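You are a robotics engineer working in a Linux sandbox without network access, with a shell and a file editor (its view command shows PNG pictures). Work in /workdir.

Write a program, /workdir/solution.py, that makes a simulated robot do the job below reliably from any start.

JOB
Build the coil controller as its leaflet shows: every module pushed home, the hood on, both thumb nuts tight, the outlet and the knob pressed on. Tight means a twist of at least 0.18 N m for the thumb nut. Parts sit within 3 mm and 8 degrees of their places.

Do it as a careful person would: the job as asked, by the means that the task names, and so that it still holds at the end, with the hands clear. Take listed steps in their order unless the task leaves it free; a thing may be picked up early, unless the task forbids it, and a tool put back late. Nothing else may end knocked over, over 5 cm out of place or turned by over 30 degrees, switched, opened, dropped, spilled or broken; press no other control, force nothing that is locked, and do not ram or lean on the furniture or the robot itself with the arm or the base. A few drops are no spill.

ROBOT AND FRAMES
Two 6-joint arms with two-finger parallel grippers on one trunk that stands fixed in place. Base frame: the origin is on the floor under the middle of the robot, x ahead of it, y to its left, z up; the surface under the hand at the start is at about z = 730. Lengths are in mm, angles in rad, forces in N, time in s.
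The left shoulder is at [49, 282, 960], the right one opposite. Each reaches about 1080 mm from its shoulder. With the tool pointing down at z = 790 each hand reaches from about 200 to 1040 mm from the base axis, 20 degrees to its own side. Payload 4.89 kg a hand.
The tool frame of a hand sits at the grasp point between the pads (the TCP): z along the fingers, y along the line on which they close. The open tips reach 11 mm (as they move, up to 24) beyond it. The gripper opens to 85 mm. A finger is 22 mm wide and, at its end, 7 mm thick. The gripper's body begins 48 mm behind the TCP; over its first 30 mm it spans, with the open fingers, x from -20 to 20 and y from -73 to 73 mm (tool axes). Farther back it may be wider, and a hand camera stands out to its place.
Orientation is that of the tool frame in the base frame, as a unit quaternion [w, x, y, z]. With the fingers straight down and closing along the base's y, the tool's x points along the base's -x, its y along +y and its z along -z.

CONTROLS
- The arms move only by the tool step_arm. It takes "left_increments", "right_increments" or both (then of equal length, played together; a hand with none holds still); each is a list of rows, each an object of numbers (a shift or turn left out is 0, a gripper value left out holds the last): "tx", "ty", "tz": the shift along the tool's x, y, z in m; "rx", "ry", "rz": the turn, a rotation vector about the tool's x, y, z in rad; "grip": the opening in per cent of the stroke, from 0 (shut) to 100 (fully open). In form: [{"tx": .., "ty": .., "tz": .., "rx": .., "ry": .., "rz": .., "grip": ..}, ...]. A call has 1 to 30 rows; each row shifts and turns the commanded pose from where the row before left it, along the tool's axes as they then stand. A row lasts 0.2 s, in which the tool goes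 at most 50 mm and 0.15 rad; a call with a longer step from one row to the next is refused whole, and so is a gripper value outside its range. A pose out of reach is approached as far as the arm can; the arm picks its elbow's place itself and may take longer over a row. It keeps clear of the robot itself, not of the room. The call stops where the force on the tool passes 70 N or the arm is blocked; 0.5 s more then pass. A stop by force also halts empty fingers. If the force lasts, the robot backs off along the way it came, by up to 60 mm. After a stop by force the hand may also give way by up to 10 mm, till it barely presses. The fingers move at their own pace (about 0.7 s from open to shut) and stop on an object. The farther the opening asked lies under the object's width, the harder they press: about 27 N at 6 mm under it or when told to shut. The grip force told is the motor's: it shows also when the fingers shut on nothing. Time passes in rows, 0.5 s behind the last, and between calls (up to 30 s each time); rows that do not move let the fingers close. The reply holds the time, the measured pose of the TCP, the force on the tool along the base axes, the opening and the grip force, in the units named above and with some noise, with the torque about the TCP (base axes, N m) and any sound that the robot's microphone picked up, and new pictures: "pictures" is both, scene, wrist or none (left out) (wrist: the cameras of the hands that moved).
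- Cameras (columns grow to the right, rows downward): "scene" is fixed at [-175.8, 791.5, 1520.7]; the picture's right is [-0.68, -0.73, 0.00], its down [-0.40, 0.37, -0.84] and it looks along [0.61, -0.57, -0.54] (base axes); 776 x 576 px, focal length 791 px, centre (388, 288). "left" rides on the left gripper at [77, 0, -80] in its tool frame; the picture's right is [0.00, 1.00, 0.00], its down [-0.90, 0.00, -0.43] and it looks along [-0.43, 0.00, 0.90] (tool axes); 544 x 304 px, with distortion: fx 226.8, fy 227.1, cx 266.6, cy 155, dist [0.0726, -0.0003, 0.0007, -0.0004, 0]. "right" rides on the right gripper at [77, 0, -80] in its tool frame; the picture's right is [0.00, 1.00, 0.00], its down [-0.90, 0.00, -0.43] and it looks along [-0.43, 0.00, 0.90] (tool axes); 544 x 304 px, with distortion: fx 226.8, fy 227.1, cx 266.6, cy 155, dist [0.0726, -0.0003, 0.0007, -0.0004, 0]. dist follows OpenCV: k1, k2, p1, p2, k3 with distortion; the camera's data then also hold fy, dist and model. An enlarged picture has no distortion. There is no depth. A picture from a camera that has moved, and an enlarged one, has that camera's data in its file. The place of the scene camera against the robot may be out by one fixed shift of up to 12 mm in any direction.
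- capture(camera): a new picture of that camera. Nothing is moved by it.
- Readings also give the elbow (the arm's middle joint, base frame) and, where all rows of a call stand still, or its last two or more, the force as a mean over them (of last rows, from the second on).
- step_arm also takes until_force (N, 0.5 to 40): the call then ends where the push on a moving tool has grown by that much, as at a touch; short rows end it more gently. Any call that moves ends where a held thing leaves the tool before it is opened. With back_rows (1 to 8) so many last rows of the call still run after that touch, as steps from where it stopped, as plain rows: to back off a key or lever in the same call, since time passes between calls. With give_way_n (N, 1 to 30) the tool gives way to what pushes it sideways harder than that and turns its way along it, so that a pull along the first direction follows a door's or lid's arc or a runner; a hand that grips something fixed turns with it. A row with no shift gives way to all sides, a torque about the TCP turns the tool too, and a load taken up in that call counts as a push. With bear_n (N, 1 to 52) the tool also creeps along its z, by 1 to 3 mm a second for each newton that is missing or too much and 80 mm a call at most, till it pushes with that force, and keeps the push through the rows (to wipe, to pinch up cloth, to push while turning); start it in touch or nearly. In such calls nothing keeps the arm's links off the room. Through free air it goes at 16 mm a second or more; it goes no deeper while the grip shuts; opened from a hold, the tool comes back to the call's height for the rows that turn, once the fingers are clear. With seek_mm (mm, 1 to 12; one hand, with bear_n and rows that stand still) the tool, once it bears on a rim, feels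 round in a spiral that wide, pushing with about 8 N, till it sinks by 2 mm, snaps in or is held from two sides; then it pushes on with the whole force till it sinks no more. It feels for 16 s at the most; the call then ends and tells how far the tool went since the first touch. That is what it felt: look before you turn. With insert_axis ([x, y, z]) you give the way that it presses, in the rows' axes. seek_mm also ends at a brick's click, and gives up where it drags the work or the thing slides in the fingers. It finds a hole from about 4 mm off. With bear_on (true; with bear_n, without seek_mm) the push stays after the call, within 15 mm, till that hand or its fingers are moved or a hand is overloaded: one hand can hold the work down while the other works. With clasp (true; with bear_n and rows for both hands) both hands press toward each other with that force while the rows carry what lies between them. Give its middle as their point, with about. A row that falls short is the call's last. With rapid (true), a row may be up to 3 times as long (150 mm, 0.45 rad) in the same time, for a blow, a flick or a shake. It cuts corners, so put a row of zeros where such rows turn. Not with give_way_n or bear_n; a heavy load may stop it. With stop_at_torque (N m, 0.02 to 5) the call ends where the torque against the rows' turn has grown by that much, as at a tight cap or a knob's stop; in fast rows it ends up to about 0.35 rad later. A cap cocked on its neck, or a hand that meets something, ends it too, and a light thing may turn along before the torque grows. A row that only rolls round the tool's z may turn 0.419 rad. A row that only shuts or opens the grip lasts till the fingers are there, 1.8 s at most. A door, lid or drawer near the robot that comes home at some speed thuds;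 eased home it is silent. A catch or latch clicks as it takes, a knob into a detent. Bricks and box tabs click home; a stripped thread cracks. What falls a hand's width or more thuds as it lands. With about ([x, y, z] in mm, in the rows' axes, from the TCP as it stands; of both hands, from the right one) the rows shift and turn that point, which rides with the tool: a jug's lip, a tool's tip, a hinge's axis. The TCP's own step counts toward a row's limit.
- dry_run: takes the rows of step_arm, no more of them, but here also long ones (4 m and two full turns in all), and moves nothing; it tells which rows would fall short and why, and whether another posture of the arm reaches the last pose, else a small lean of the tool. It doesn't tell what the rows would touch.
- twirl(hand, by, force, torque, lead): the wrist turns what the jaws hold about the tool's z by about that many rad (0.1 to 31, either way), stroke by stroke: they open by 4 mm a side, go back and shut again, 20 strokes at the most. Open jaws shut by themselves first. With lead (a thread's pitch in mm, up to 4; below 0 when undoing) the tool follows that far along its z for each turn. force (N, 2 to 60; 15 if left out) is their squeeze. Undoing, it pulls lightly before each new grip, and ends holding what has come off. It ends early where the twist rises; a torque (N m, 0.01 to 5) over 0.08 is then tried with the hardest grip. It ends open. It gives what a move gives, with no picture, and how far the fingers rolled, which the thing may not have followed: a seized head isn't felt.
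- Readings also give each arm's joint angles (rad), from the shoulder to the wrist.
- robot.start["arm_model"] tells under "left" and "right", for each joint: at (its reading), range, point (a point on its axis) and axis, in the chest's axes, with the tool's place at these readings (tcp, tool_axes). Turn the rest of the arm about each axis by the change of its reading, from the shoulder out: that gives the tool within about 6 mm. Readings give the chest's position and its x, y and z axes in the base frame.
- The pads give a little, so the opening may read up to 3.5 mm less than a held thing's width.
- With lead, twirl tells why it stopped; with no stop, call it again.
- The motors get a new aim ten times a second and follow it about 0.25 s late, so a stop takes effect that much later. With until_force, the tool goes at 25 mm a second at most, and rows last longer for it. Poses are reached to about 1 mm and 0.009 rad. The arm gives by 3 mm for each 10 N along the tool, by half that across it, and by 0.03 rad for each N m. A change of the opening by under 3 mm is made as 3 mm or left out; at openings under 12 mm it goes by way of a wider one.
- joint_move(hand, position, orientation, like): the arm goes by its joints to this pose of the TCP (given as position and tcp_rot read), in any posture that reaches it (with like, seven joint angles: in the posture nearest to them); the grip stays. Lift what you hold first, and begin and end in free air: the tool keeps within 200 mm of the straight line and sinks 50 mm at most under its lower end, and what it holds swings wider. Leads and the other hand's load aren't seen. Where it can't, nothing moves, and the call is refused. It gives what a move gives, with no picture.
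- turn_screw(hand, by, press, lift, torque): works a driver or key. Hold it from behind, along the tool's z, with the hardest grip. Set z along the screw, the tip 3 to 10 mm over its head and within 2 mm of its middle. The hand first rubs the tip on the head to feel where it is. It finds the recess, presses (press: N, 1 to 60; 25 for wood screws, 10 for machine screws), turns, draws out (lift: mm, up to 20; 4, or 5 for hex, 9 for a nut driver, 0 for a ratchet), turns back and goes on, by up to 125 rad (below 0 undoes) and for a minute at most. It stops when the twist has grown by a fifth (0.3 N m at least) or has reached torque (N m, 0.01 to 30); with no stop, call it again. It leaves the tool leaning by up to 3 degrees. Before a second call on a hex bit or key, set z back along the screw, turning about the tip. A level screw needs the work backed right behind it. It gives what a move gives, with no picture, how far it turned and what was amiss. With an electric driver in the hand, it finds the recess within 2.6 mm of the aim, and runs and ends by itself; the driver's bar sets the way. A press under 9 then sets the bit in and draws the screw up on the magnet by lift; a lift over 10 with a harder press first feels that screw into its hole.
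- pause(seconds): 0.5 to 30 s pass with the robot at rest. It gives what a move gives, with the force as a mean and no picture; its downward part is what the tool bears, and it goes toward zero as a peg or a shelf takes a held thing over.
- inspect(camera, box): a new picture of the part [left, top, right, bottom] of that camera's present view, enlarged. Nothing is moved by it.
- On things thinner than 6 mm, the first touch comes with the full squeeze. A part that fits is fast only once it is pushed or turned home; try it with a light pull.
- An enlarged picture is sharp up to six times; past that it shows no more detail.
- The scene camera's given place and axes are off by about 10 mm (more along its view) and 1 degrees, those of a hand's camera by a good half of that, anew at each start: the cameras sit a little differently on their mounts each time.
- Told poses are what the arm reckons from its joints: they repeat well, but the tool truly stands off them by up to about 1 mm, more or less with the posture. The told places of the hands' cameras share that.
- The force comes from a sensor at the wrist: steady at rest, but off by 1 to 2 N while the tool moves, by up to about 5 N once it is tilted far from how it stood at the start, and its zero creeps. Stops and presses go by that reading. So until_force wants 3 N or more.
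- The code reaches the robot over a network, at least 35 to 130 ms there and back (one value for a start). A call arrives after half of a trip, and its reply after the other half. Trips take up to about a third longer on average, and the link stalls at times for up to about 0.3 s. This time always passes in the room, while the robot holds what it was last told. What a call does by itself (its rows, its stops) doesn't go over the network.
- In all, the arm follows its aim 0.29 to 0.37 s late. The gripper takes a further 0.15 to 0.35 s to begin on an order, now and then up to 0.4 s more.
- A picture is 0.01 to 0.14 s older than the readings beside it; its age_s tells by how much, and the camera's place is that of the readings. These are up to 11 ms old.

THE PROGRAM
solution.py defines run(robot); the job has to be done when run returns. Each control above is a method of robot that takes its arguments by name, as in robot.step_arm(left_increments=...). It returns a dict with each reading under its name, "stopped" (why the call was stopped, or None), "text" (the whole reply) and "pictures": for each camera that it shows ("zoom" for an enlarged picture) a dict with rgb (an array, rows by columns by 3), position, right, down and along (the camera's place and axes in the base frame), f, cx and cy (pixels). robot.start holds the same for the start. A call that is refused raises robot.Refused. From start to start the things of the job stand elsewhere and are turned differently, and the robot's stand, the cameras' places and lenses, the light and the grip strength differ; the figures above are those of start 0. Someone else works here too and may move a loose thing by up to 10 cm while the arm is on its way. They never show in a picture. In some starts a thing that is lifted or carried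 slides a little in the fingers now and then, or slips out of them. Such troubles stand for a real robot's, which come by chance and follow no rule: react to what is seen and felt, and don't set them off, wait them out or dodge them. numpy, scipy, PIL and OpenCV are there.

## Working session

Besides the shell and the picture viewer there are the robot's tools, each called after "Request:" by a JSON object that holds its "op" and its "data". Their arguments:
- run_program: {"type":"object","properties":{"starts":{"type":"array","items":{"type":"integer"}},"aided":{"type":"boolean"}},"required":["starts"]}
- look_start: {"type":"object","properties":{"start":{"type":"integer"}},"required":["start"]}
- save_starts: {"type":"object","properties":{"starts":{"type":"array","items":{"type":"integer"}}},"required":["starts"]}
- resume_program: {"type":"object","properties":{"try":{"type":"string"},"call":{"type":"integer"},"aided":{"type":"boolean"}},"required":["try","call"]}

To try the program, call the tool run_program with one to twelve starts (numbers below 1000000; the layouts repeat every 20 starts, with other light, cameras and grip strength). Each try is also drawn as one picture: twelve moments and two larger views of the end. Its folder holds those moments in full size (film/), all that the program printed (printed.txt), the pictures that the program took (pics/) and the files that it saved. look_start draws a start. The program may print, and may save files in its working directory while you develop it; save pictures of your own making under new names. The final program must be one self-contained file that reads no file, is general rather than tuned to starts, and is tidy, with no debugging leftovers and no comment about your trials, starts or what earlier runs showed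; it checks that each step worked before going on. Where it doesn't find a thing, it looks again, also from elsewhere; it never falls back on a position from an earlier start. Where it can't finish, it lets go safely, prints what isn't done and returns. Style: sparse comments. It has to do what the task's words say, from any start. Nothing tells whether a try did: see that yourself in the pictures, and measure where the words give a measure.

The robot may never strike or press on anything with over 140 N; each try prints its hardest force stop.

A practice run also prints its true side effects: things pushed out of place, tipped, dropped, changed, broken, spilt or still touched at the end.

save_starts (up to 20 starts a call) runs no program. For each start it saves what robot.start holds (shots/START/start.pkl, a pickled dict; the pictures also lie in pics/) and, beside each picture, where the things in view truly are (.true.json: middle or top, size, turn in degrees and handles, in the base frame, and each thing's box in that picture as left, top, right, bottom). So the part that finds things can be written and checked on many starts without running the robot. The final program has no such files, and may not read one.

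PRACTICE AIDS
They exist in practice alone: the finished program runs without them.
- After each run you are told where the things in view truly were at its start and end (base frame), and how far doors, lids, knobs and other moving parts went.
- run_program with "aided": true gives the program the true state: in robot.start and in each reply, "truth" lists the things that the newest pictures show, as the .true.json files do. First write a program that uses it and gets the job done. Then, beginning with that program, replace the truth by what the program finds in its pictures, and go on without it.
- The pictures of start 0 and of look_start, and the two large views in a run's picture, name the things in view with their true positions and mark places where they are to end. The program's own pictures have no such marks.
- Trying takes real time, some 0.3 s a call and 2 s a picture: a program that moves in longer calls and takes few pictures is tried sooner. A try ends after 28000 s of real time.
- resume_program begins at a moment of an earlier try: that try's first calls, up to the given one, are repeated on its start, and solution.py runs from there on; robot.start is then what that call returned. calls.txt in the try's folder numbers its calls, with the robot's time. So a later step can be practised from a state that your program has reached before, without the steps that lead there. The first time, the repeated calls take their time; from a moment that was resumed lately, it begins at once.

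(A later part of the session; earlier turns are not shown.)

View /tmp/a.png

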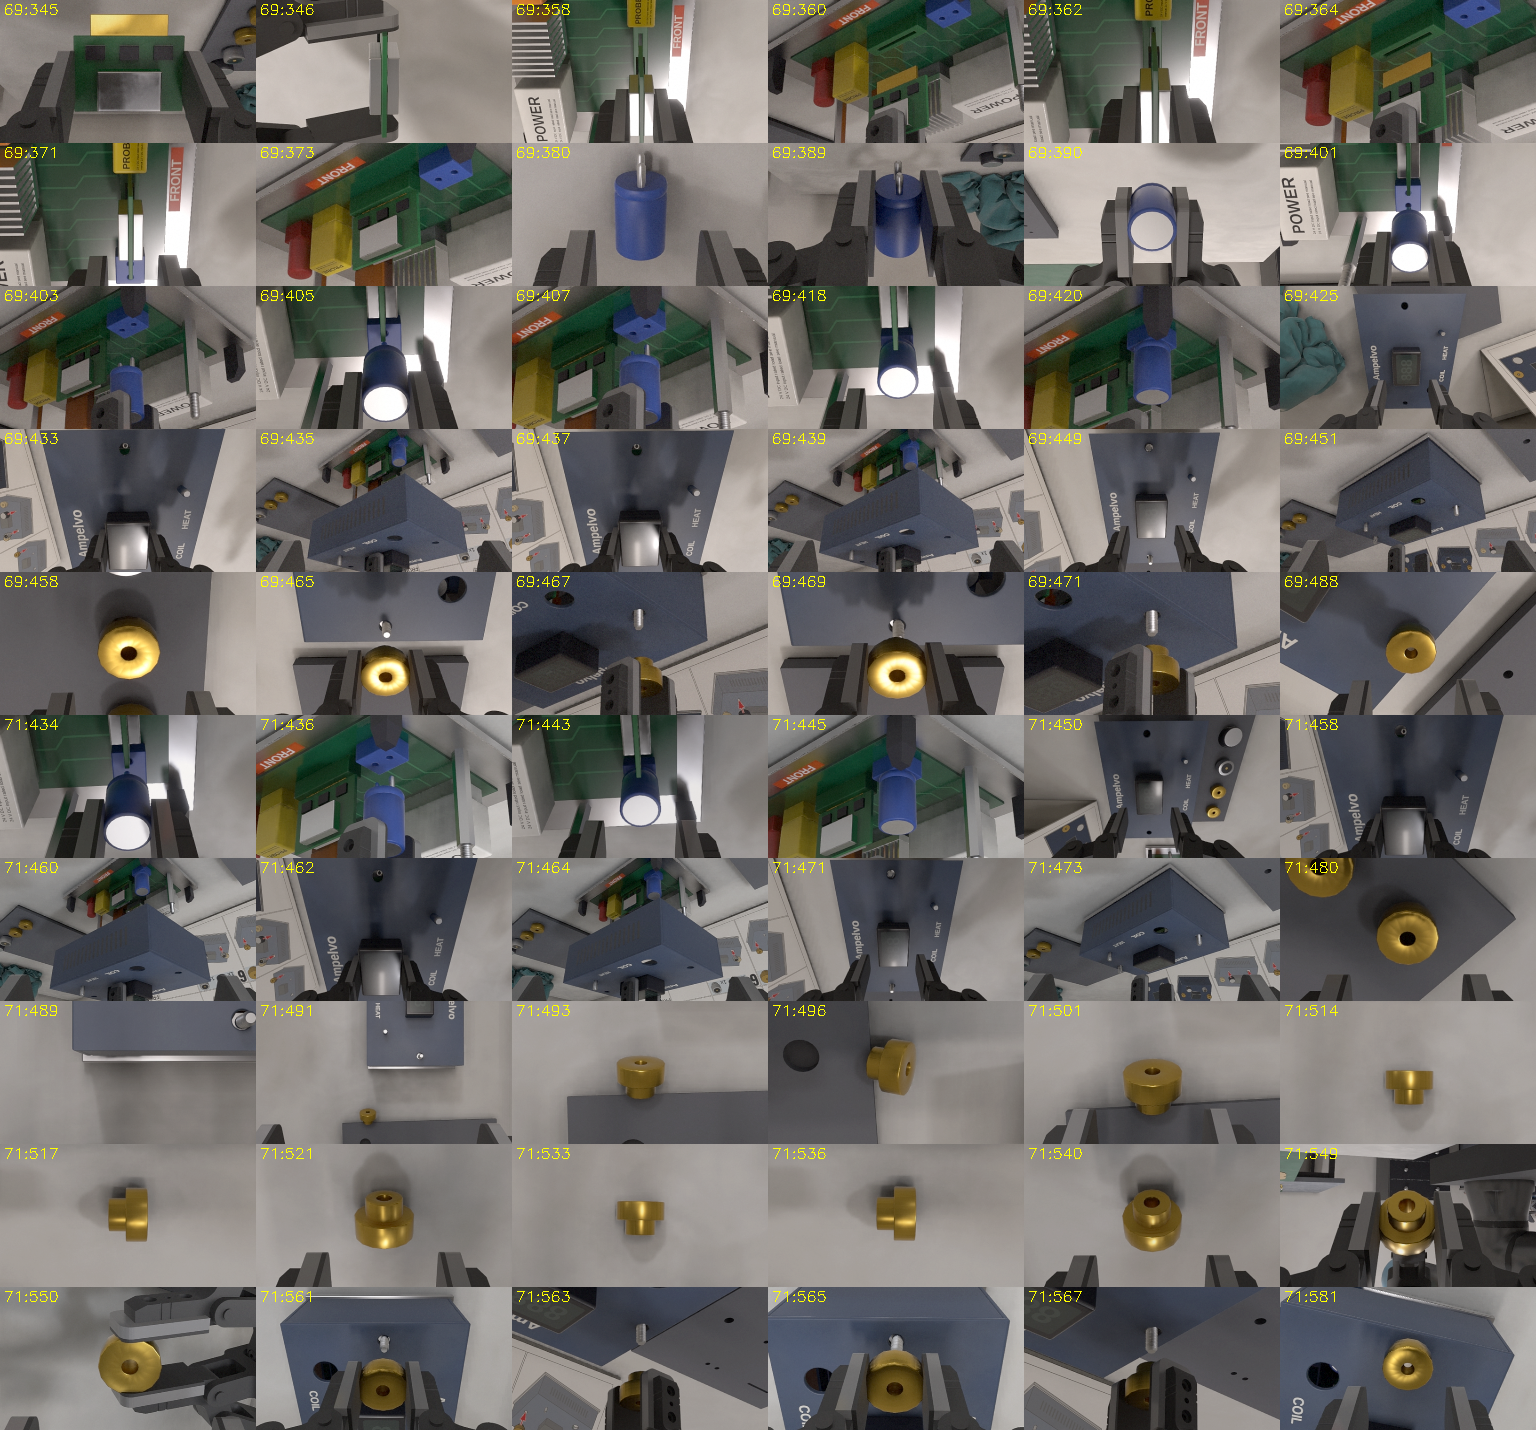

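Request:
{"op": "run_program", "data": {"starts": [77,98,79,80,81,82,83,85,97,99], "aided": false}}

```text
start 77: the program ran to its end; ended at 1527 s after 644 calls; force stops 0; side effects: none; picture: runs/019_start77/film.png
truly, at the start (base frame, mm): controller hood middle [721.0, -108.0, 778.0], turned 180.0 degrees; power module middle [608.0, 375.0, 757.0], turned -90.0 degrees; heat sink middle [668.0, 317.0, 757.0], turned -90.0 degrees; relay middle [781.0, 178.0, 742.0], turned -8.0 degrees; capacitor middle [612.0, 215.0, 740.0], turned -149.0 degrees; control card middle [728.0, 375.0, 758.0], turned -90.0 degrees; probe module middle [782.0, 255.0, 737.0], turned 160.0 degrees; plug-in fuse middle [564.0, 356.0, 737.0], turned -116.0 degrees; thumb nut middle [583.0, -103.0, 743.0], turned 90.0 degrees; thumb nut middle [583.0, -149.0, 743.0], turned 90.0 degrees; coil outlet middle [583.0, -197.0, 745.0], turned -90.0 degrees; heat knob middle [583.0, -245.0, 744.0], turned -90.0 degrees; module block middle [668.0, 325.0, 738.0], turned -90.0 degrees; hood mat middle [668.0, -175.0, 734.0], turned -90.0 degrees; controller chassis middle [658.0, 80.0, 770.0], turned -90.0 degrees; teal t-shirt middle [701.0, -482.0, 774.0], its own corners (two of the hem, then the upper outer ends) [[693.0, -388.0, 733.0], [720.0, -492.0, 732.0], [572.0, -401.0, 742.0], [760.0, -413.0, 731.0]], the middle of its top edge [669.0, -592.0, 734.0], 12% lying open
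truly, at the end (base frame, mm): controller hood middle [659.0, 80.0, 779.0], turned -90.0 degrees; power module middle [691.0, 122.0, 763.0], turned -90.0 degrees; heat sink middle [691.0, 72.0, 764.0], turned -90.0 degrees; relay middle [691.0, 33.0, 763.0], turned -90.0 degrees; capacitor middle [628.0, 134.0, 762.0], turned -90.0 degrees; control card middle [628.0, 92.0, 764.0], turned -91.0 degrees; probe module middle [628.0, 51.0, 760.0], turned -91.0 degrees; plug-in fuse middle [628.0, 24.0, 758.0], turned -19.0 degrees; thumb nut middle [664.0, 157.0, 808.0], turned 62.0 degrees; thumb nut middle [664.0, 3.0, 808.0], turned 59.0 degrees; coil outlet middle [621.0, 130.0, 801.0], turned -90.0 degrees; heat knob middle [619.0, 34.0, 809.0], turned -89.0 degrees; module block middle [667.0, 330.0, 738.0], turned -91.0 degrees; hood mat middle [668.0, -175.0, 734.0], turned -90.0 degrees; controller chassis middle [658.0, 80.0, 770.0], turned -90.0 degrees; teal t-shirt middle [701.0, -482.0, 774.0], its own corners (two of the hem, then the upper outer ends) [[693.0, -388.0, 733.0], [720.0, -492.0, 732.0], [572.0, -401.0, 742.0], [760.0, -413.0, 731.0]], the middle of its top edge [669.0, -592.0, 734.0], 12% lying open
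Trying again: the relay is no longer where it was.
Trying again: the capacitor is no longer where it was.
The coil controller is built.

start 98: the program ran to its end; ended at 1220 s after 513 calls; force stops 0; side effects: none; picture: runs/019_start98/film.png
truly, at the start (base frame, mm): controller hood middle [686.0, -303.0, 778.0], turned 176.0 degrees; power module middle [558.0, 325.0, 757.0], turned -90.0 degrees; heat sink middle [618.0, 267.0, 757.0], turned -90.0 degrees; relay middle [678.0, 255.0, 756.0], turned -90.0 degrees; capacitor middle [618.0, 335.0, 756.0], turned -90.0 degrees; control card middle [678.0, 325.0, 758.0], turned -90.0 degrees; probe module middle [487.0, 234.0, 737.0], turned 143.0 degrees; plug-in fuse middle [618.0, 207.0, 752.0], turned -90.0 degrees; thumb nut middle [537.0, -163.0, 743.0], turned 87.0 degrees; thumb nut middle [534.0, -209.0, 743.0], turned 87.0 degrees; coil outlet middle [532.0, -256.0, 745.0], turned -93.0 degrees; heat knob middle [529.0, -304.0, 744.0], turned -93.0 degrees; module block middle [618.0, 275.0, 738.0], turned -90.0 degrees; hood mat middle [618.0, -239.0, 734.0], turned -93.0 degrees; controller chassis middle [608.0, 30.0, 770.0], turned -90.0 degrees; teal t-shirt middle [651.0, -532.0, 774.0], its own corners (two of the hem, then the upper outer ends) [[643.0, -438.0, 733.0], [670.0, -542.0, 732.0], [522.0, -451.0, 742.0], [710.0, -463.0, 731.0]], the middle of its top edge [619.0, -642.0, 734.0], 12% lying open
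truly, at the end (base frame, mm): controller hood middle [608.0, 31.0, 779.0], turned -91.0 degrees; power module middle [642.0, 72.0, 763.0], turned -91.0 degrees; heat sink middle [641.0, 22.0, 764.0], turned -91.0 degrees; relay middle [641.0, -17.0, 762.0], turned -91.0 degrees; capacitor middle [579.0, 84.0, 763.0], turned -91.0 degrees; control card middle [579.0, 42.0, 764.0], turned -90.0 degrees; probe module middle [578.0, 2.0, 761.0], turned -91.0 degrees; plug-in fuse middle [578.0, -25.0, 758.0], turned -90.0 degrees; thumb nut middle [615.0, 107.0, 808.0], turned 38.0 degrees; thumb nut middle [614.0, -47.0, 808.0], turned 56.0 degrees; coil outlet middle [571.0, 81.0, 801.0], turned -94.0 degrees; heat knob middle [568.0, -15.0, 809.0], turned -92.0 degrees; module block middle [618.0, 275.0, 738.0], turned -90.0 degrees; hood mat middle [618.0, -239.0, 734.0], turned -93.0 degrees; controller chassis middle [608.0, 30.0, 770.0], turned -91.0 degrees; teal t-shirt middle [651.0, -532.0, 774.0], its own corners (two of the hem, then the upper outer ends) [[643.0, -438.0, 733.0], [670.0, -542.0, 732.0], [522.0, -451.0, 742.0], [710.0, -463.0, 731.0]], the middle of its top edge [619.0, -642.0, 734.0], 12% lying open
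The coil controller is built.

start 79: the program ran to its end; ended at 1502 s after 628 calls; force stops 0; side effects: none; picture: runs/019_start79/film.png
truly, at the start (base frame, mm): controller hood middle [671.0, -273.0, 779.0], turned 96.0 degrees; power module middle [558.0, 325.0, 757.0], turned -90.0 degrees; heat sink middle [613.0, 391.0, 743.0], turned 100.0 degrees; relay middle [725.0, 261.0, 745.0], turned 119.0 degrees; capacitor middle [618.0, 335.0, 756.0], turned -90.0 degrees; control card middle [678.0, 325.0, 758.0], turned -90.0 degrees; probe module middle [438.0, 248.0, 737.0], turned -172.0 degrees; plug-in fuse middle [618.0, 207.0, 752.0], turned -90.0 degrees; thumb nut middle [538.0, -161.0, 743.0], turned 91.0 degrees; thumb nut middle [498.0, -122.0, 739.0], turned -91.0 degrees; coil outlet middle [539.0, -255.0, 745.0], turned -89.0 degrees; heat knob middle [539.0, -303.0, 744.0], turned -89.0 degrees; module block middle [618.0, 275.0, 738.0], turned -90.0 degrees; hood mat middle [624.0, -233.0, 734.0], turned -89.0 degrees; controller chassis middle [608.0, 30.0, 770.0], turned -90.0 degrees; controller leaflet middle [872.0, 55.0, 863.0], turned -94.0 degrees
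truly, at the end (base frame, mm): controller hood middle [608.0, 30.0, 779.0], turned -91.0 degrees; power module middle [641.0, 71.0, 763.0], turned -90.0 degrees; heat sink middle [640.0, 22.0, 764.0], turned 90.0 degrees; relay middle [640.0, -17.0, 762.0], turned -90.0 degrees; capacitor middle [578.0, 84.0, 763.0], turned -90.0 degrees; control card middle [578.0, 42.0, 764.0], turned -91.0 degrees; probe module middle [577.0, 1.0, 760.0], turned -91.0 degrees; plug-in fuse middle [577.0, -26.0, 758.0], turned -91.0 degrees; thumb nut middle [613.0, -47.0, 808.0], turned 60.0 degrees; thumb nut middle [614.0, 107.0, 808.0], turned -143.0 degrees; coil outlet middle [570.0, 80.0, 801.0], turned -90.0 degrees; heat knob middle [567.0, -16.0, 809.0], turned -90.0 degrees; module block middle [618.0, 275.0, 738.0], turned -90.0 degrees; hood mat middle [624.0, -233.0, 734.0], turned -89.0 degrees; controller chassis middle [607.0, 30.0, 770.0], turned -90.0 degrees; controller leaflet middle [872.0, 55.0, 863.0], turned -94.0 degrees
Trying again: the probe module slipped out of the left hand.
Trying again: the probe module slipped out of the right hand.
Trying again: the control card slipped out of the left hand.
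The coil controller is built.

start 80: the program ran to its end; ended at 1361 s after 583 calls; force stops 0; side effects: none; picture: runs/019_start80/film.png
truly, at the start (base frame, mm): controller hood middle [656.0, -237.0, 779.0], turned -86.0 degrees; power module middle [558.0, 325.0, 757.0], turned -90.0 degrees; heat sink middle [618.0, 267.0, 757.0], turned -90.0 degrees; relay middle [678.0, 255.0, 756.0], turned -90.0 degrees; capacitor middle [509.0, 199.0, 740.0], turned 72.0 degrees; control card middle [648.0, 364.0, 752.0], turned -19.0 degrees; probe module middle [736.0, 121.0, 737.0], turned -79.0 degrees; plug-in fuse middle [582.0, 164.0, 737.0], turned -37.0 degrees; thumb nut middle [560.0, -111.0, 739.0], turned -68.0 degrees; thumb nut middle [530.0, -220.0, 743.0], turned 94.0 degrees; coil outlet middle [533.0, -268.0, 745.0], turned -86.0 degrees; heat knob middle [537.0, -316.0, 744.0], turned -86.0 degrees; module block middle [618.0, 275.0, 738.0], turned -90.0 degrees; hood mat middle [616.0, -240.0, 734.0], turned -86.0 degrees; controller chassis middle [608.0, 30.0, 770.0], turned -90.0 degrees; controller leaflet middle [867.0, 37.0, 863.0], turned -90.0 degrees
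truly, at the end (base frame, mm): controller hood middle [608.0, 30.0, 779.0], turned -90.0 degrees; power module middle [641.0, 71.0, 763.0], turned -90.0 degrees; heat sink middle [641.0, 21.0, 764.0], turned -90.0 degrees; relay middle [641.0, -18.0, 762.0], turned -90.0 degrees; control card middle [578.0, 41.0, 764.0], turned -90.0 degrees; probe module middle [578.0, 1.0, 760.0], turned -91.0 degrees; plug-in fuse middle [578.0, -27.0, 758.0], turned -18.0 degrees; thumb nut middle [614.0, 106.0, 808.0], turned -96.0 degrees; thumb nut middle [614.0, -48.0, 808.0], turned 1.0 degrees; coil outlet middle [570.0, 80.0, 801.0], turned -85.0 degrees; heat knob middle [568.0, -16.0, 809.0], turned -86.0 degrees; module block middle [618.0, 276.0, 738.0], turned -90.0 degrees; hood mat middle [616.0, -240.0, 734.0], turned -86.0 degrees; controller chassis middle [608.0, 29.0, 770.0], turned -90.0 degrees; controller leaflet middle [867.0, 37.0, 863.0], turned -90.0 degrees
The coil controller is built.

start 81: the program ran to its end; ended at 1479 s after 646 calls; force stops 0; side effects: none; picture: runs/019_start81/film.png
truly, at the start (base frame, mm): controller hood middle [724.0, -311.0, 777.0], turned -153.0 degrees; power module middle [558.0, 325.0, 757.0], turned -90.0 degrees; heat sink middle [755.0, 323.0, 743.0], turned 117.0 degrees; relay middle [475.0, 145.0, 742.0], turned -87.0 degrees; capacitor middle [618.0, 335.0, 756.0], turned -90.0 degrees; control card middle [718.0, 177.0, 742.0], turned -20.0 degrees; probe module middle [558.0, 225.0, 754.0], turned -90.0 degrees; plug-in fuse middle [632.0, 165.0, 737.0], turned -39.0 degrees; thumb nut middle [536.0, -187.0, 743.0], turned 97.0 degrees; thumb nut middle [541.0, -233.0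, 743.0], turned 97.0 degrees; coil outlet middle [547.0, -280.0, 745.0], turned -83.0 degrees; heat knob middle [553.0, -328.0, 744.0], turned -83.0 degrees; module block middle [618.0, 275.0, 738.0], turned -90.0 degrees; hood mat middle [629.0, -248.0, 734.0], turned -83.0 degrees; teal t-shirt middle [651.0, -531.0, 774.0], its own corners (two of the hem, then the upper outer ends) [[643.0, -438.0, 733.0], [670.0, -542.0, 732.0], [522.0, -451.0, 742.0], [710.0, -463.0, 731.0]], the middle of its top edge [619.0, -642.0, 734.0], 12% lying open; controller chassis middle [608.0, 30.0, 770.0], turned -90.0 degrees
truly, at the end (base frame, mm): controller hood middle [608.0, 30.0, 779.0], turned -90.0 degrees; power module middle [641.0, 72.0, 763.0], turned -90.0 degrees; heat sink middle [641.0, 22.0, 764.0], turned 90.0 degrees; relay middle [641.0, -16.0, 762.0], turned -90.0 degrees; capacitor middle [578.0, 84.0, 763.0], turned -90.0 degrees; control card middle [578.0, 43.0, 764.0], turned -90.0 degrees; probe module middle [578.0, 1.0, 761.0], turned -90.0 degrees; plug-in fuse middle [578.0, -25.0, 758.0], turned -32.0 degrees; thumb nut middle [614.0, -47.0, 808.0], turned 72.0 degrees; thumb nut middle [614.0, 107.0, 808.0], turned 64.0 degrees; coil outlet middle [571.0, 80.0, 801.0], turned -83.0 degrees; heat knob middle [568.0, -16.0, 809.0], turned -83.0 degrees; module block middle [618.0, 281.0, 738.0], turned -90.0 degrees; hood mat middle [629.0, -248.0, 734.0], turned -83.0 degrees; teal t-shirt middle [651.0, -531.0, 774.0], its own corners (two of the hem, then the upper outer ends) [[643.0, -438.0, 733.0], [670.0, -542.0, 732.0], [522.0, -451.0, 742.0], [710.0, -463.0, 731.0]], the middle of its top edge [619.0, -642.0, 734.0], 12% lying open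; controller chassis middle [608.0, 30.0, 770.0], turned -90.0 degrees
Trying again: the left hand missed the relay.
Trying again: the probe module is no longer where it was.
Trying again: the control card is no longer where it was.
Trying again: the capacitor is no longer where it was.
The coil controller is built.

start 82: the program ran to its end; ended at 1357 s after 556 calls; force stops 0; side effects: none; picture: runs/019_start82/film.png
truly, at the start (base frame, mm): controller hood middle [772.0, -275.0, 777.0], turned 2.0 degrees; power module middle [677.0, 212.0, 746.0], turned -12.0 degrees; heat sink middle [668.0, 317.0, 757.0], turned -90.0 degrees; relay middle [728.0, 305.0, 756.0], turned -90.0 degrees; capacitor middle [471.0, 242.0, 740.0], turned 50.0 degrees; control card middle [728.0, 375.0, 758.0], turned -90.0 degrees; probe module middle [608.0, 275.0, 754.0], turned -90.0 degrees; plug-in fuse middle [603.0, 436.0, 737.0], turned -41.0 degrees; thumb nut middle [605.0, -126.0, 743.0], turned 89.0 degrees; thumb nut middle [605.0, -172.0, 743.0], turned 89.0 degrees; coil outlet middle [604.0, -220.0, 745.0], turned -91.0 degrees; heat knob middle [604.0, -268.0, 744.0], turned -91.0 degrees; hood mat middle [690.0, -199.0, 734.0], turned -91.0 degrees; module block middle [668.0, 325.0, 738.0], turned -90.0 degrees; controller chassis middle [658.0, 80.0, 770.0], turned -90.0 degrees; teal t-shirt middle [701.0, -481.0, 774.0], its own corners (two of the hem, then the upper outer ends) [[693.0, -388.0, 733.0], [720.0, -492.0, 732.0], [572.0, -401.0, 742.0], [760.0, -413.0, 731.0]], the middle of its top edge [669.0, -592.0, 734.0], 12% lying open
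truly, at the end (base frame, mm): controller hood middle [659.0, 81.0, 779.0], turned -90.0 degrees; power module middle [691.0, 123.0, 763.0], turned -90.0 degrees; heat sink middle [691.0, 73.0, 764.0], turned -90.0 degrees; relay middle [691.0, 33.0, 762.0], turned -90.0 degrees; capacitor middle [628.0, 135.0, 763.0], turned 90.0 degrees; control card middle [628.0, 93.0, 764.0], turned -90.0 degrees; probe module middle [628.0, 51.0, 761.0], turned -92.0 degrees; plug-in fuse middle [628.0, 25.0, 758.0], turned 34.0 degrees; thumb nut middle [664.0, 4.0, 808.0], turned 59.0 degrees; thumb nut middle [664.0, 158.0, 808.0], turned 61.0 degrees; coil outlet middle [621.0, 131.0, 801.0], turned -91.0 degrees; heat knob middle [619.0, 35.0, 809.0], turned -90.0 degrees; hood mat middle [690.0, -199.0, 734.0], turned -91.0 degrees; module block middle [668.0, 322.0, 738.0], turned -89.0 degrees; controller chassis middle [658.0, 81.0, 770.0], turned -90.0 degrees; teal t-shirt middle [701.0, -481.0, 774.0], its own corners (two of the hem, then the upper outer ends) [[693.0, -388.0, 733.0], [720.0, -492.0, 732.0], [572.0, -401.0, 742.0], [760.0, -413.0, 731.0]], the middle of its top edge [669.0, -592.0, 734.0], 12% lying open
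Trying again: the probe module is no longer where it was.
The coil controller is built.

start 83: the program ran to its end; ended at 1316 s after 565 calls; force stops 0; side effects: none; picture: runs/019_start83/film.png
truly, at the start (base frame, mm): controller hood middle [732.0, -211.0, 779.0], turned -80.0 degrees; power module middle [608.0, 375.0, 757.0], turned -90.0 degrees; heat sink middle [668.0, 317.0, 757.0], turned -90.0 degrees; relay middle [728.0, 305.0, 756.0], turned -90.0 degrees; capacitor middle [768.0, 353.0, 740.0], turned -180.0 degrees; control card middle [728.0, 375.0, 758.0], turned -90.0 degrees; probe module middle [484.0, 239.0, 737.0], turned -156.0 degrees; plug-in fuse middle [600.0, 217.0, 737.0], turned 171.0 degrees; thumb nut middle [585.0, -94.0, 743.0], turned 95.0 degrees; thumb nut middle [589.0, -140.0, 743.0], turned 95.0 degrees; coil outlet middle [593.0, -188.0, 745.0], turned -85.0 degrees; heat knob middle [597.0, -236.0, 744.0], turned -85.0 degrees; module block middle [668.0, 325.0, 738.0], turned -90.0 degrees; hood mat middle [676.0, -159.0, 734.0], turned -85.0 degrees; controller chassis middle [658.0, 80.0, 770.0], turned -90.0 degrees
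truly, at the end (base frame, mm): controller hood middle [659.0, 80.0, 779.0], turned -90.0 degrees; power module middle [692.0, 122.0, 763.0], turned -90.0 degrees; heat sink middle [692.0, 72.0, 764.0], turned -90.0 degrees; relay middle [691.0, 33.0, 762.0], turned -90.0 degrees; capacitor middle [629.0, 134.0, 763.0], turned 90.0 degrees; control card middle [629.0, 92.0, 764.0], turned -90.0 degrees; probe module middle [628.0, 51.0, 761.0], turned -92.0 degrees; plug-in fuse middle [628.0, 24.0, 759.0], turned 24.0 degrees; thumb nut middle [665.0, 157.0, 808.0], turned 64.0 degrees; thumb nut middle [664.0, 3.0, 808.0], turned 74.0 degrees; coil outlet middle [621.0, 130.0, 801.0], turned -86.0 degrees; heat knob middle [619.0, 34.0, 809.0], turned -88.0 degrees; module block middle [668.0, 325.0, 738.0], turned -90.0 degrees; hood mat middle [676.0, -159.0, 734.0], turned -85.0 degrees; controller chassis middle [659.0, 80.0, 770.0], turned -90.0 degrees
The coil controller is built.

start 85: the program ran to its end; ended at 1320 s after 558 calls; force stops 0; side effects: none; picture: runs/019_start85/film.png
truly, at the start (base frame, mm): controller hood middle [766.0, -270.0, 779.0], turned 108.0 degrees; power module middle [609.0, 306.0, 746.0], turned -107.0 degrees; heat sink middle [718.0, 267.0, 757.0], turned -90.0 degrees; relay middle [851.0, 207.0, 742.0], turned -98.0 degrees; capacitor middle [529.0, 240.0, 740.0], turned 93.0 degrees; control card middle [778.0, 325.0, 758.0], turned -90.0 degrees; probe module middle [658.0, 225.0, 754.0], turned -90.0 degrees; plug-in fuse middle [718.0, 207.0, 752.0], turned -90.0 degrees; thumb nut middle [734.0, -117.0, 739.0], turned -138.0 degrees; thumb nut middle [642.0, -203.0, 743.0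], turned 89.0 degrees; coil outlet middle [641.0, -251.0, 745.0], turned -91.0 degrees; heat knob middle [639.0, -299.0, 744.0], turned -91.0 degrees; hood mat middle [726.0, -231.0, 734.0], turned -91.0 degrees; module block middle [718.0, 275.0, 738.0], turned -90.0 degrees; controller chassis middle [708.0, 30.0, 770.0], turned -90.0 degrees; teal t-shirt middle [751.0, -532.0, 774.0], its own corners (two of the hem, then the upper outer ends) [[743.0, -438.0, 733.0], [770.0, -542.0, 732.0], [622.0, -451.0, 742.0], [810.0, -463.0, 731.0]], the middle of its top edge [719.0, -642.0, 734.0], 12% lying open
truly, at the end (base frame, mm): controller hood middle [708.0, 31.0, 779.0], turned -90.0 degrees; power module middle [740.0, 73.0, 763.0], turned -90.0 degrees; heat sink middle [740.0, 23.0, 764.0], turned -90.0 degrees; relay middle [740.0, -16.0, 763.0], turned -90.0 degrees; control card middle [677.0, 43.0, 764.0], turned -90.0 degrees; probe module middle [677.0, 2.0, 761.0], turned -93.0 degrees; plug-in fuse middle [677.0, -25.0, 759.0], turned -90.0 degrees; thumb nut middle [713.0, 108.0, 808.0], turned -169.0 degrees; thumb nut middle [713.0, -46.0, 808.0], turned 56.0 degrees; coil outlet middle [670.0, 81.0, 801.0], turned -92.0 degrees; heat knob middle [668.0, -15.0, 809.0], turned -91.0 degrees; hood mat middle [726.0, -231.0, 734.0], turned -91.0 degrees; module block middle [718.0, 275.0, 738.0], turned -90.0 degrees; controller chassis middle [707.0, 31.0, 770.0], turned -90.0 degrees; teal t-shirt middle [751.0, -532.0, 774.0], its own corners (two of the hem, then the upper outer ends) [[743.0, -438.0, 733.0], [770.0, -542.0, 732.0], [622.0, -451.0, 742.0], [810.0, -463.0, 731.0]], the middle of its top edge [719.0, -642.0, 734.0], 12% lying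 open
The coil controller is built.

start 97: the program ran to its end; ended at 1659 s after 691 calls; force stops 0; side effects: none; picture: runs/019_start97/film.png
truly, at the start (base frame, mm): controller hood middle [721.0, -108.0, 778.0], turned 180.0 degrees; power module middle [608.0, 375.0, 757.0], turned -90.0 degrees; heat sink middle [668.0, 317.0, 757.0], turned -90.0 degrees; relay middle [781.0, 178.0, 742.0], turned -8.0 degrees; capacitor middle [612.0, 215.0, 740.0], turned -149.0 degrees; control card middle [728.0, 375.0, 758.0], turned -90.0 degrees; probe module middle [782.0, 255.0, 737.0], turned 160.0 degrees; plug-in fuse middle [564.0, 356.0, 737.0], turned -116.0 degrees; thumb nut middle [583.0, -103.0, 743.0], turned 90.0 degrees; thumb nut middle [583.0, -149.0, 743.0], turned 90.0 degrees; coil outlet middle [583.0, -197.0, 745.0], turned -90.0 degrees; heat knob middle [583.0, -245.0, 744.0], turned -90.0 degrees; hood mat middle [668.0, -175.0, 734.0], turned -90.0 degrees; teal t-shirt middle [701.0, -482.0, 774.0], its own corners (two of the hem, then the upper outer ends) [[693.0, -388.0, 733.0], [720.0, -492.0, 732.0], [572.0, -401.0, 742.0], [760.0, -413.0, 731.0]], the middle of its top edge [669.0, -592.0, 734.0], 12% lying open; module block middle [668.0, 325.0, 738.0], turned -90.0 degrees; controller chassis middle [658.0, 80.0, 770.0], turned -90.0 degrees
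truly, at the end (base frame, mm): controller hood middle [659.0, 80.0, 779.0], turned -90.0 degrees; power module middle [691.0, 122.0, 763.0], turned -90.0 degrees; heat sink middle [691.0, 72.0, 764.0], turned -90.0 degrees; relay middle [691.0, 33.0, 763.0], turned -90.0 degrees; capacitor middle [628.0, 134.0, 763.0], turned -90.0 degrees; control card middle [628.0, 92.0, 764.0], turned -90.0 degrees; probe module middle [628.0, 51.0, 761.0], turned -90.0 degrees; plug-in fuse middle [628.0, 24.0, 758.0], turned -27.0 degrees; thumb nut middle [664.0, 157.0, 808.0], turned 60.0 degrees; thumb nut middle [665.0, 3.0, 808.0], turned 14.0 degrees; coil outlet middle [621.0, 130.0, 801.0], turned -89.0 degrees; heat knob middle [619.0, 34.0, 809.0], turned -89.0 degrees; hood mat middle [668.0, -175.0, 734.0], turned -90.0 degrees; teal t-shirt middle [701.0, -482.0, 774.0], its own corners (two of the hem, then the upper outer ends) [[693.0, -388.0, 733.0], [720.0, -492.0, 732.0], [572.0, -401.0, 742.0], [760.0, -413.0, 731.0]], the middle of its top edge [669.0, -592.0, 734.0], 12% lying open; module block middle [671.0, 332.0, 738.0], turned -93.0 degrees; controller chassis middle [658.0, 80.0, 770.0], turned -90.0 degrees
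Trying again: the probe module slipped out of the right hand.
Trying again: the probe module is no longer where it was.
Trying again: the control card is no longer where it was.
The coil controller is built.

start 99: the program ran to its end; ended at 1365 s after 566 calls; force stops 0; side effects: none; picture: runs/019_start99/film.png
truly, at the start (base frame, mm): controller hood middle [671.0, -273.0, 779.0], turned 96.0 degrees; power module middle [558.0, 325.0, 757.0], turned -90.0 degrees; heat sink middle [613.0, 391.0, 743.0], turned 100.0 degrees; relay middle [725.0, 261.0, 745.0], turned 119.0 degrees; capacitor middle [618.0, 335.0, 756.0], turned -90.0 degrees; control card middle [678.0, 325.0, 758.0], turned -90.0 degrees; probe module middle [438.0, 248.0, 737.0], turned -172.0 degrees; plug-in fuse middle [618.0, 207.0, 752.0], turned -90.0 degrees; thumb nut middle [538.0, -161.0, 743.0], turned 91.0 degrees; thumb nut middle [498.0, -122.0, 739.0], turned -91.0 degrees; coil outlet middle [539.0, -255.0, 745.0], turned -89.0 degrees; heat knob middle [539.0, -303.0, 744.0], turned -89.0 degrees; hood mat middle [624.0, -233.0, 734.0], turned -89.0 degrees; module block middle [618.0, 275.0, 738.0], turned -90.0 degrees; controller chassis middle [608.0, 30.0, 770.0], turned -90.0 degrees; controller leaflet middle [872.0, 55.0, 863.0], turned -94.0 degrees
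truly, at the end (base frame, mm): controller hood middle [607.0, 31.0, 779.0], turned -90.0 degrees; power module middle [640.0, 73.0, 763.0], turned -90.0 degrees; heat sink middle [640.0, 23.0, 764.0], turned 91.0 degrees; relay middle [640.0, -16.0, 762.0], turned -90.0 degrees; capacitor middle [577.0, 85.0, 763.0], turned -90.0 degrees; control card middle [577.0, 43.0, 764.0], turned -90.0 degrees; plug-in fuse middle [577.0, -25.0, 759.0], turned -89.0 degrees; thumb nut middle [613.0, -46.0, 808.0], turned 58.0 degrees; thumb nut middle [613.0, 108.0, 808.0], turned -140.0 degrees; coil outlet middle [569.0, 81.0, 801.0], turned -89.0 degrees; heat knob middle [566.0, -15.0, 809.0], turned -90.0 degrees; hood mat middle [624.0, -233.0, 734.0], turned -89.0 degrees; module block middle [618.0, 275.0, 738.0], turned -90.0 degrees; controller chassis middle [607.0, 31.0, 770.0], turned -90.0 degrees; controller leaflet middle [872.0, 55.0, 863.0], turned -94.0 degrees; teal t-shirt middle [651.0, -532.0, 774.0], its own corners (two of the hem, then the upper outer ends) [[643.0, -438.0, 733.0], [670.0, -542.0, 732.0], [522.0, -451.0, 742.0], [710.0, -463.0, 731.0]], the middle of its top edge [619.0, -642.0, 734.0], 12% lying open
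The coil controller is built.
```

```bash
cd /workdir && python3 - <<'EOF'
import glob,cv2,numpy as np,json
rows=[]
for s in (80,85,99):
    fs=sorted(glob.glob(f'runs/019_start{s}/pics/*_zoom.png'))
    def slate(f):
        h=cv2.cvtColor(cv2.imread(f),cv2.COLOR_BGR2HSV).reshape(-1,3).astype(int)
        return ((abs(h[:,0]-112)<14)&(h[:,1]>45)&(h[:,1]<150)).mean()
    k=next(i for i in range(len(fs)-55,len(fs)) if slate(fs[i])>0.25)
    ims=[]
    for f in fs[k-3:k+3]:
        im=cv2.resize(cv2.imread(f),(480,268)); im=(255*(im/255.)**0.7).astype(np.uint8)
        cv2.putText(im,f'{s}:'+f.split('/')[-1][:3],(3,16),0,.6,(0,255,255),1); ims.append(im)
    rows+=[np.hstack(ims[:3]),np.hstack(ims[3:])]
cv2.imwrite('/tmp/a.png',np.vstack(rows))
EOF
cmp solution.py runs/019_start99/solution.py && cmp solution.py runs/018_start64/solution.py && echo same; grep -c "slipped" runs/01[89]_*/printed.txt | grep -v ':0'; echo; grep -h "Trying" runs/01[89]_*/printed.txt | sed 's/the [a-z ]* \(slipped\|is no longer\)/\1/' | sort | uniq -c; grep -l "no longer" runs/01[89]_*/printed.txt | wc -l
```

```text
same
runs/018_start66/printed.txt:1
runs/018_start71/printed.txt:1
runs/018_start72/printed.txt:2
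runs/018_start74/printed.txt:1
runs/018_start75/printed.txt:1
runs/019_start79/printed.txt:3
runs/019_start97/printed.txt:1

     12 Trying again: is no longer where it was.
      6 Trying again: slipped out of the left hand.
      4 Trying again: slipped out of the right hand.
      1 Trying again: the fingers met something at the fuse.
      1 Trying again: the left hand missed the fuse.
      1 Trying again: the left hand missed the relay.
7
```

View /tmp/a.png

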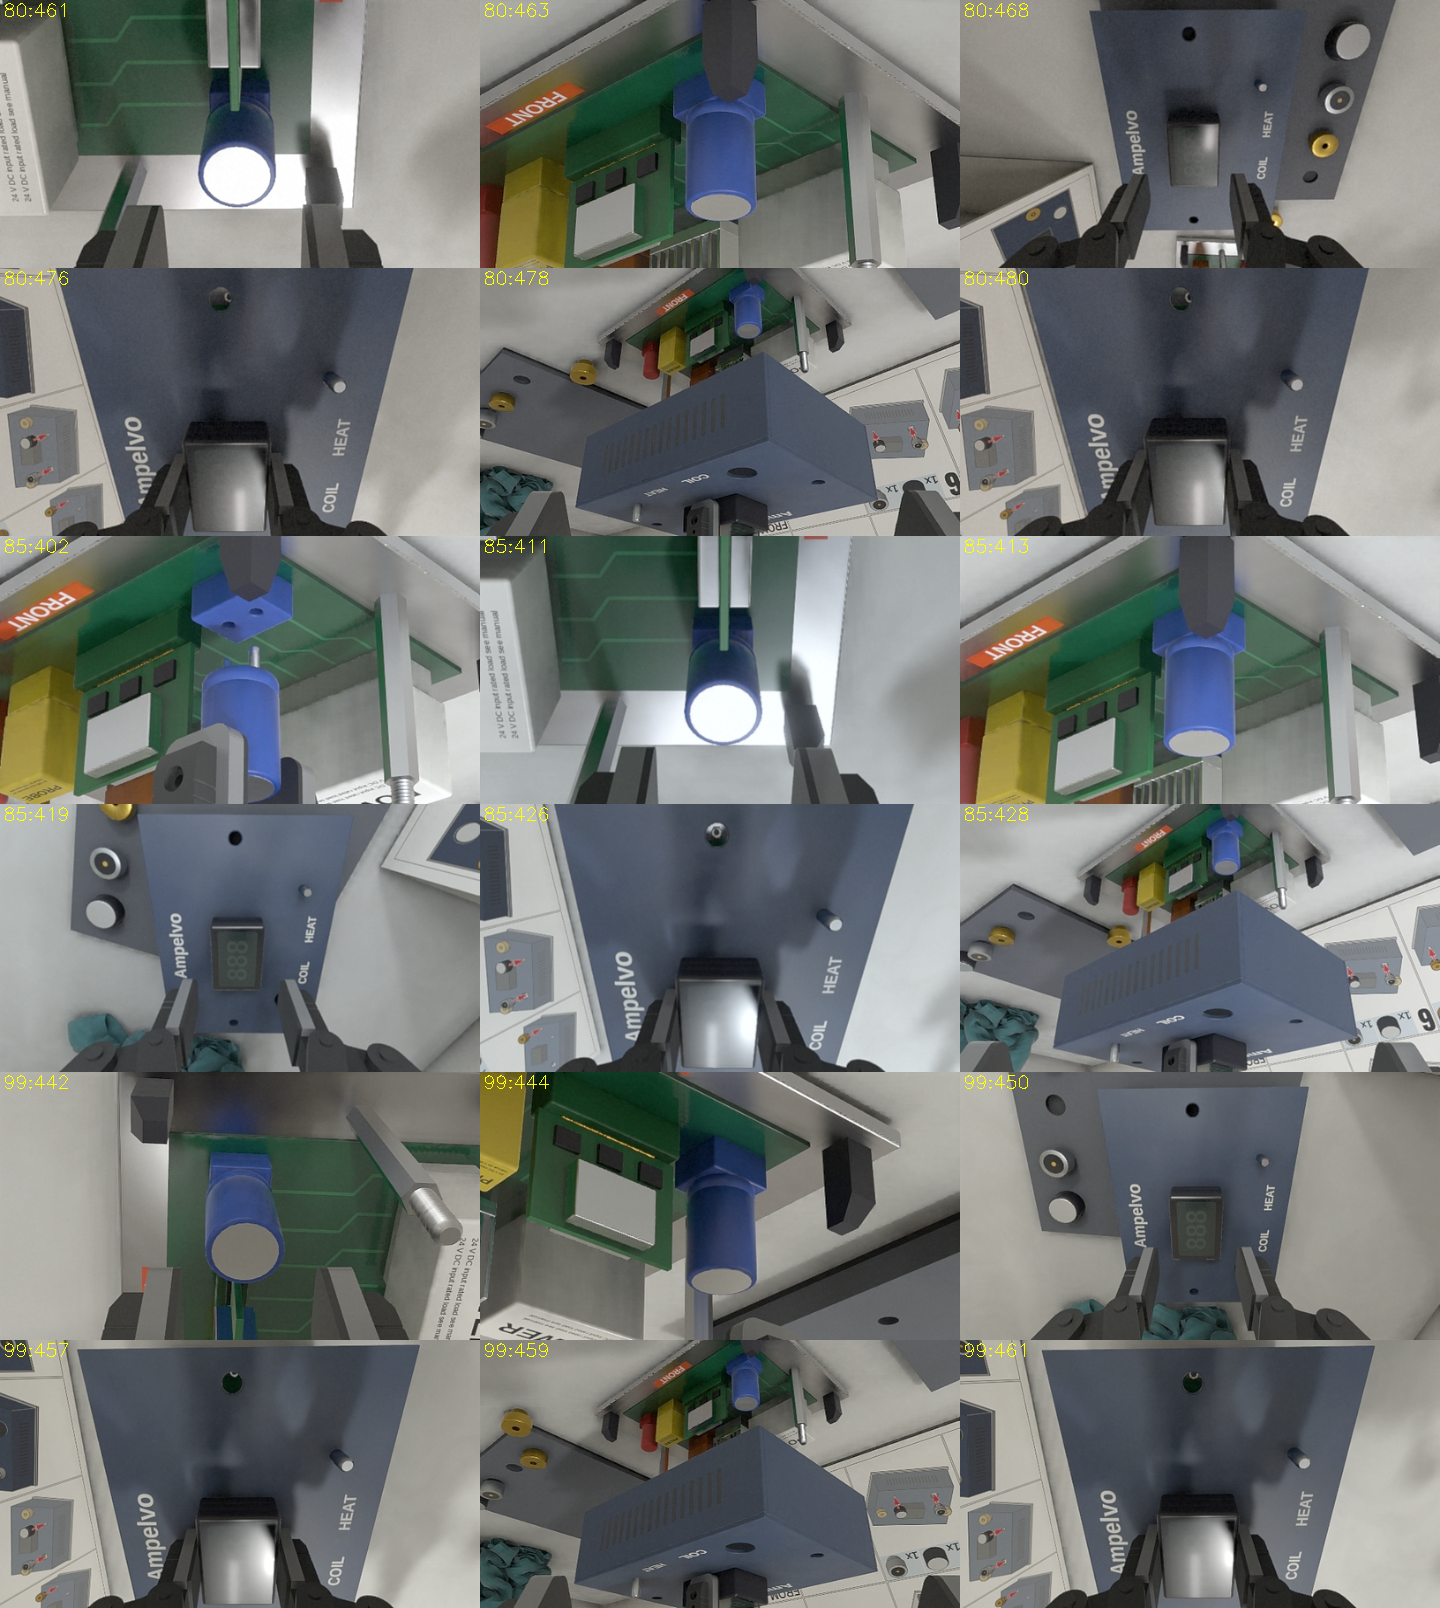

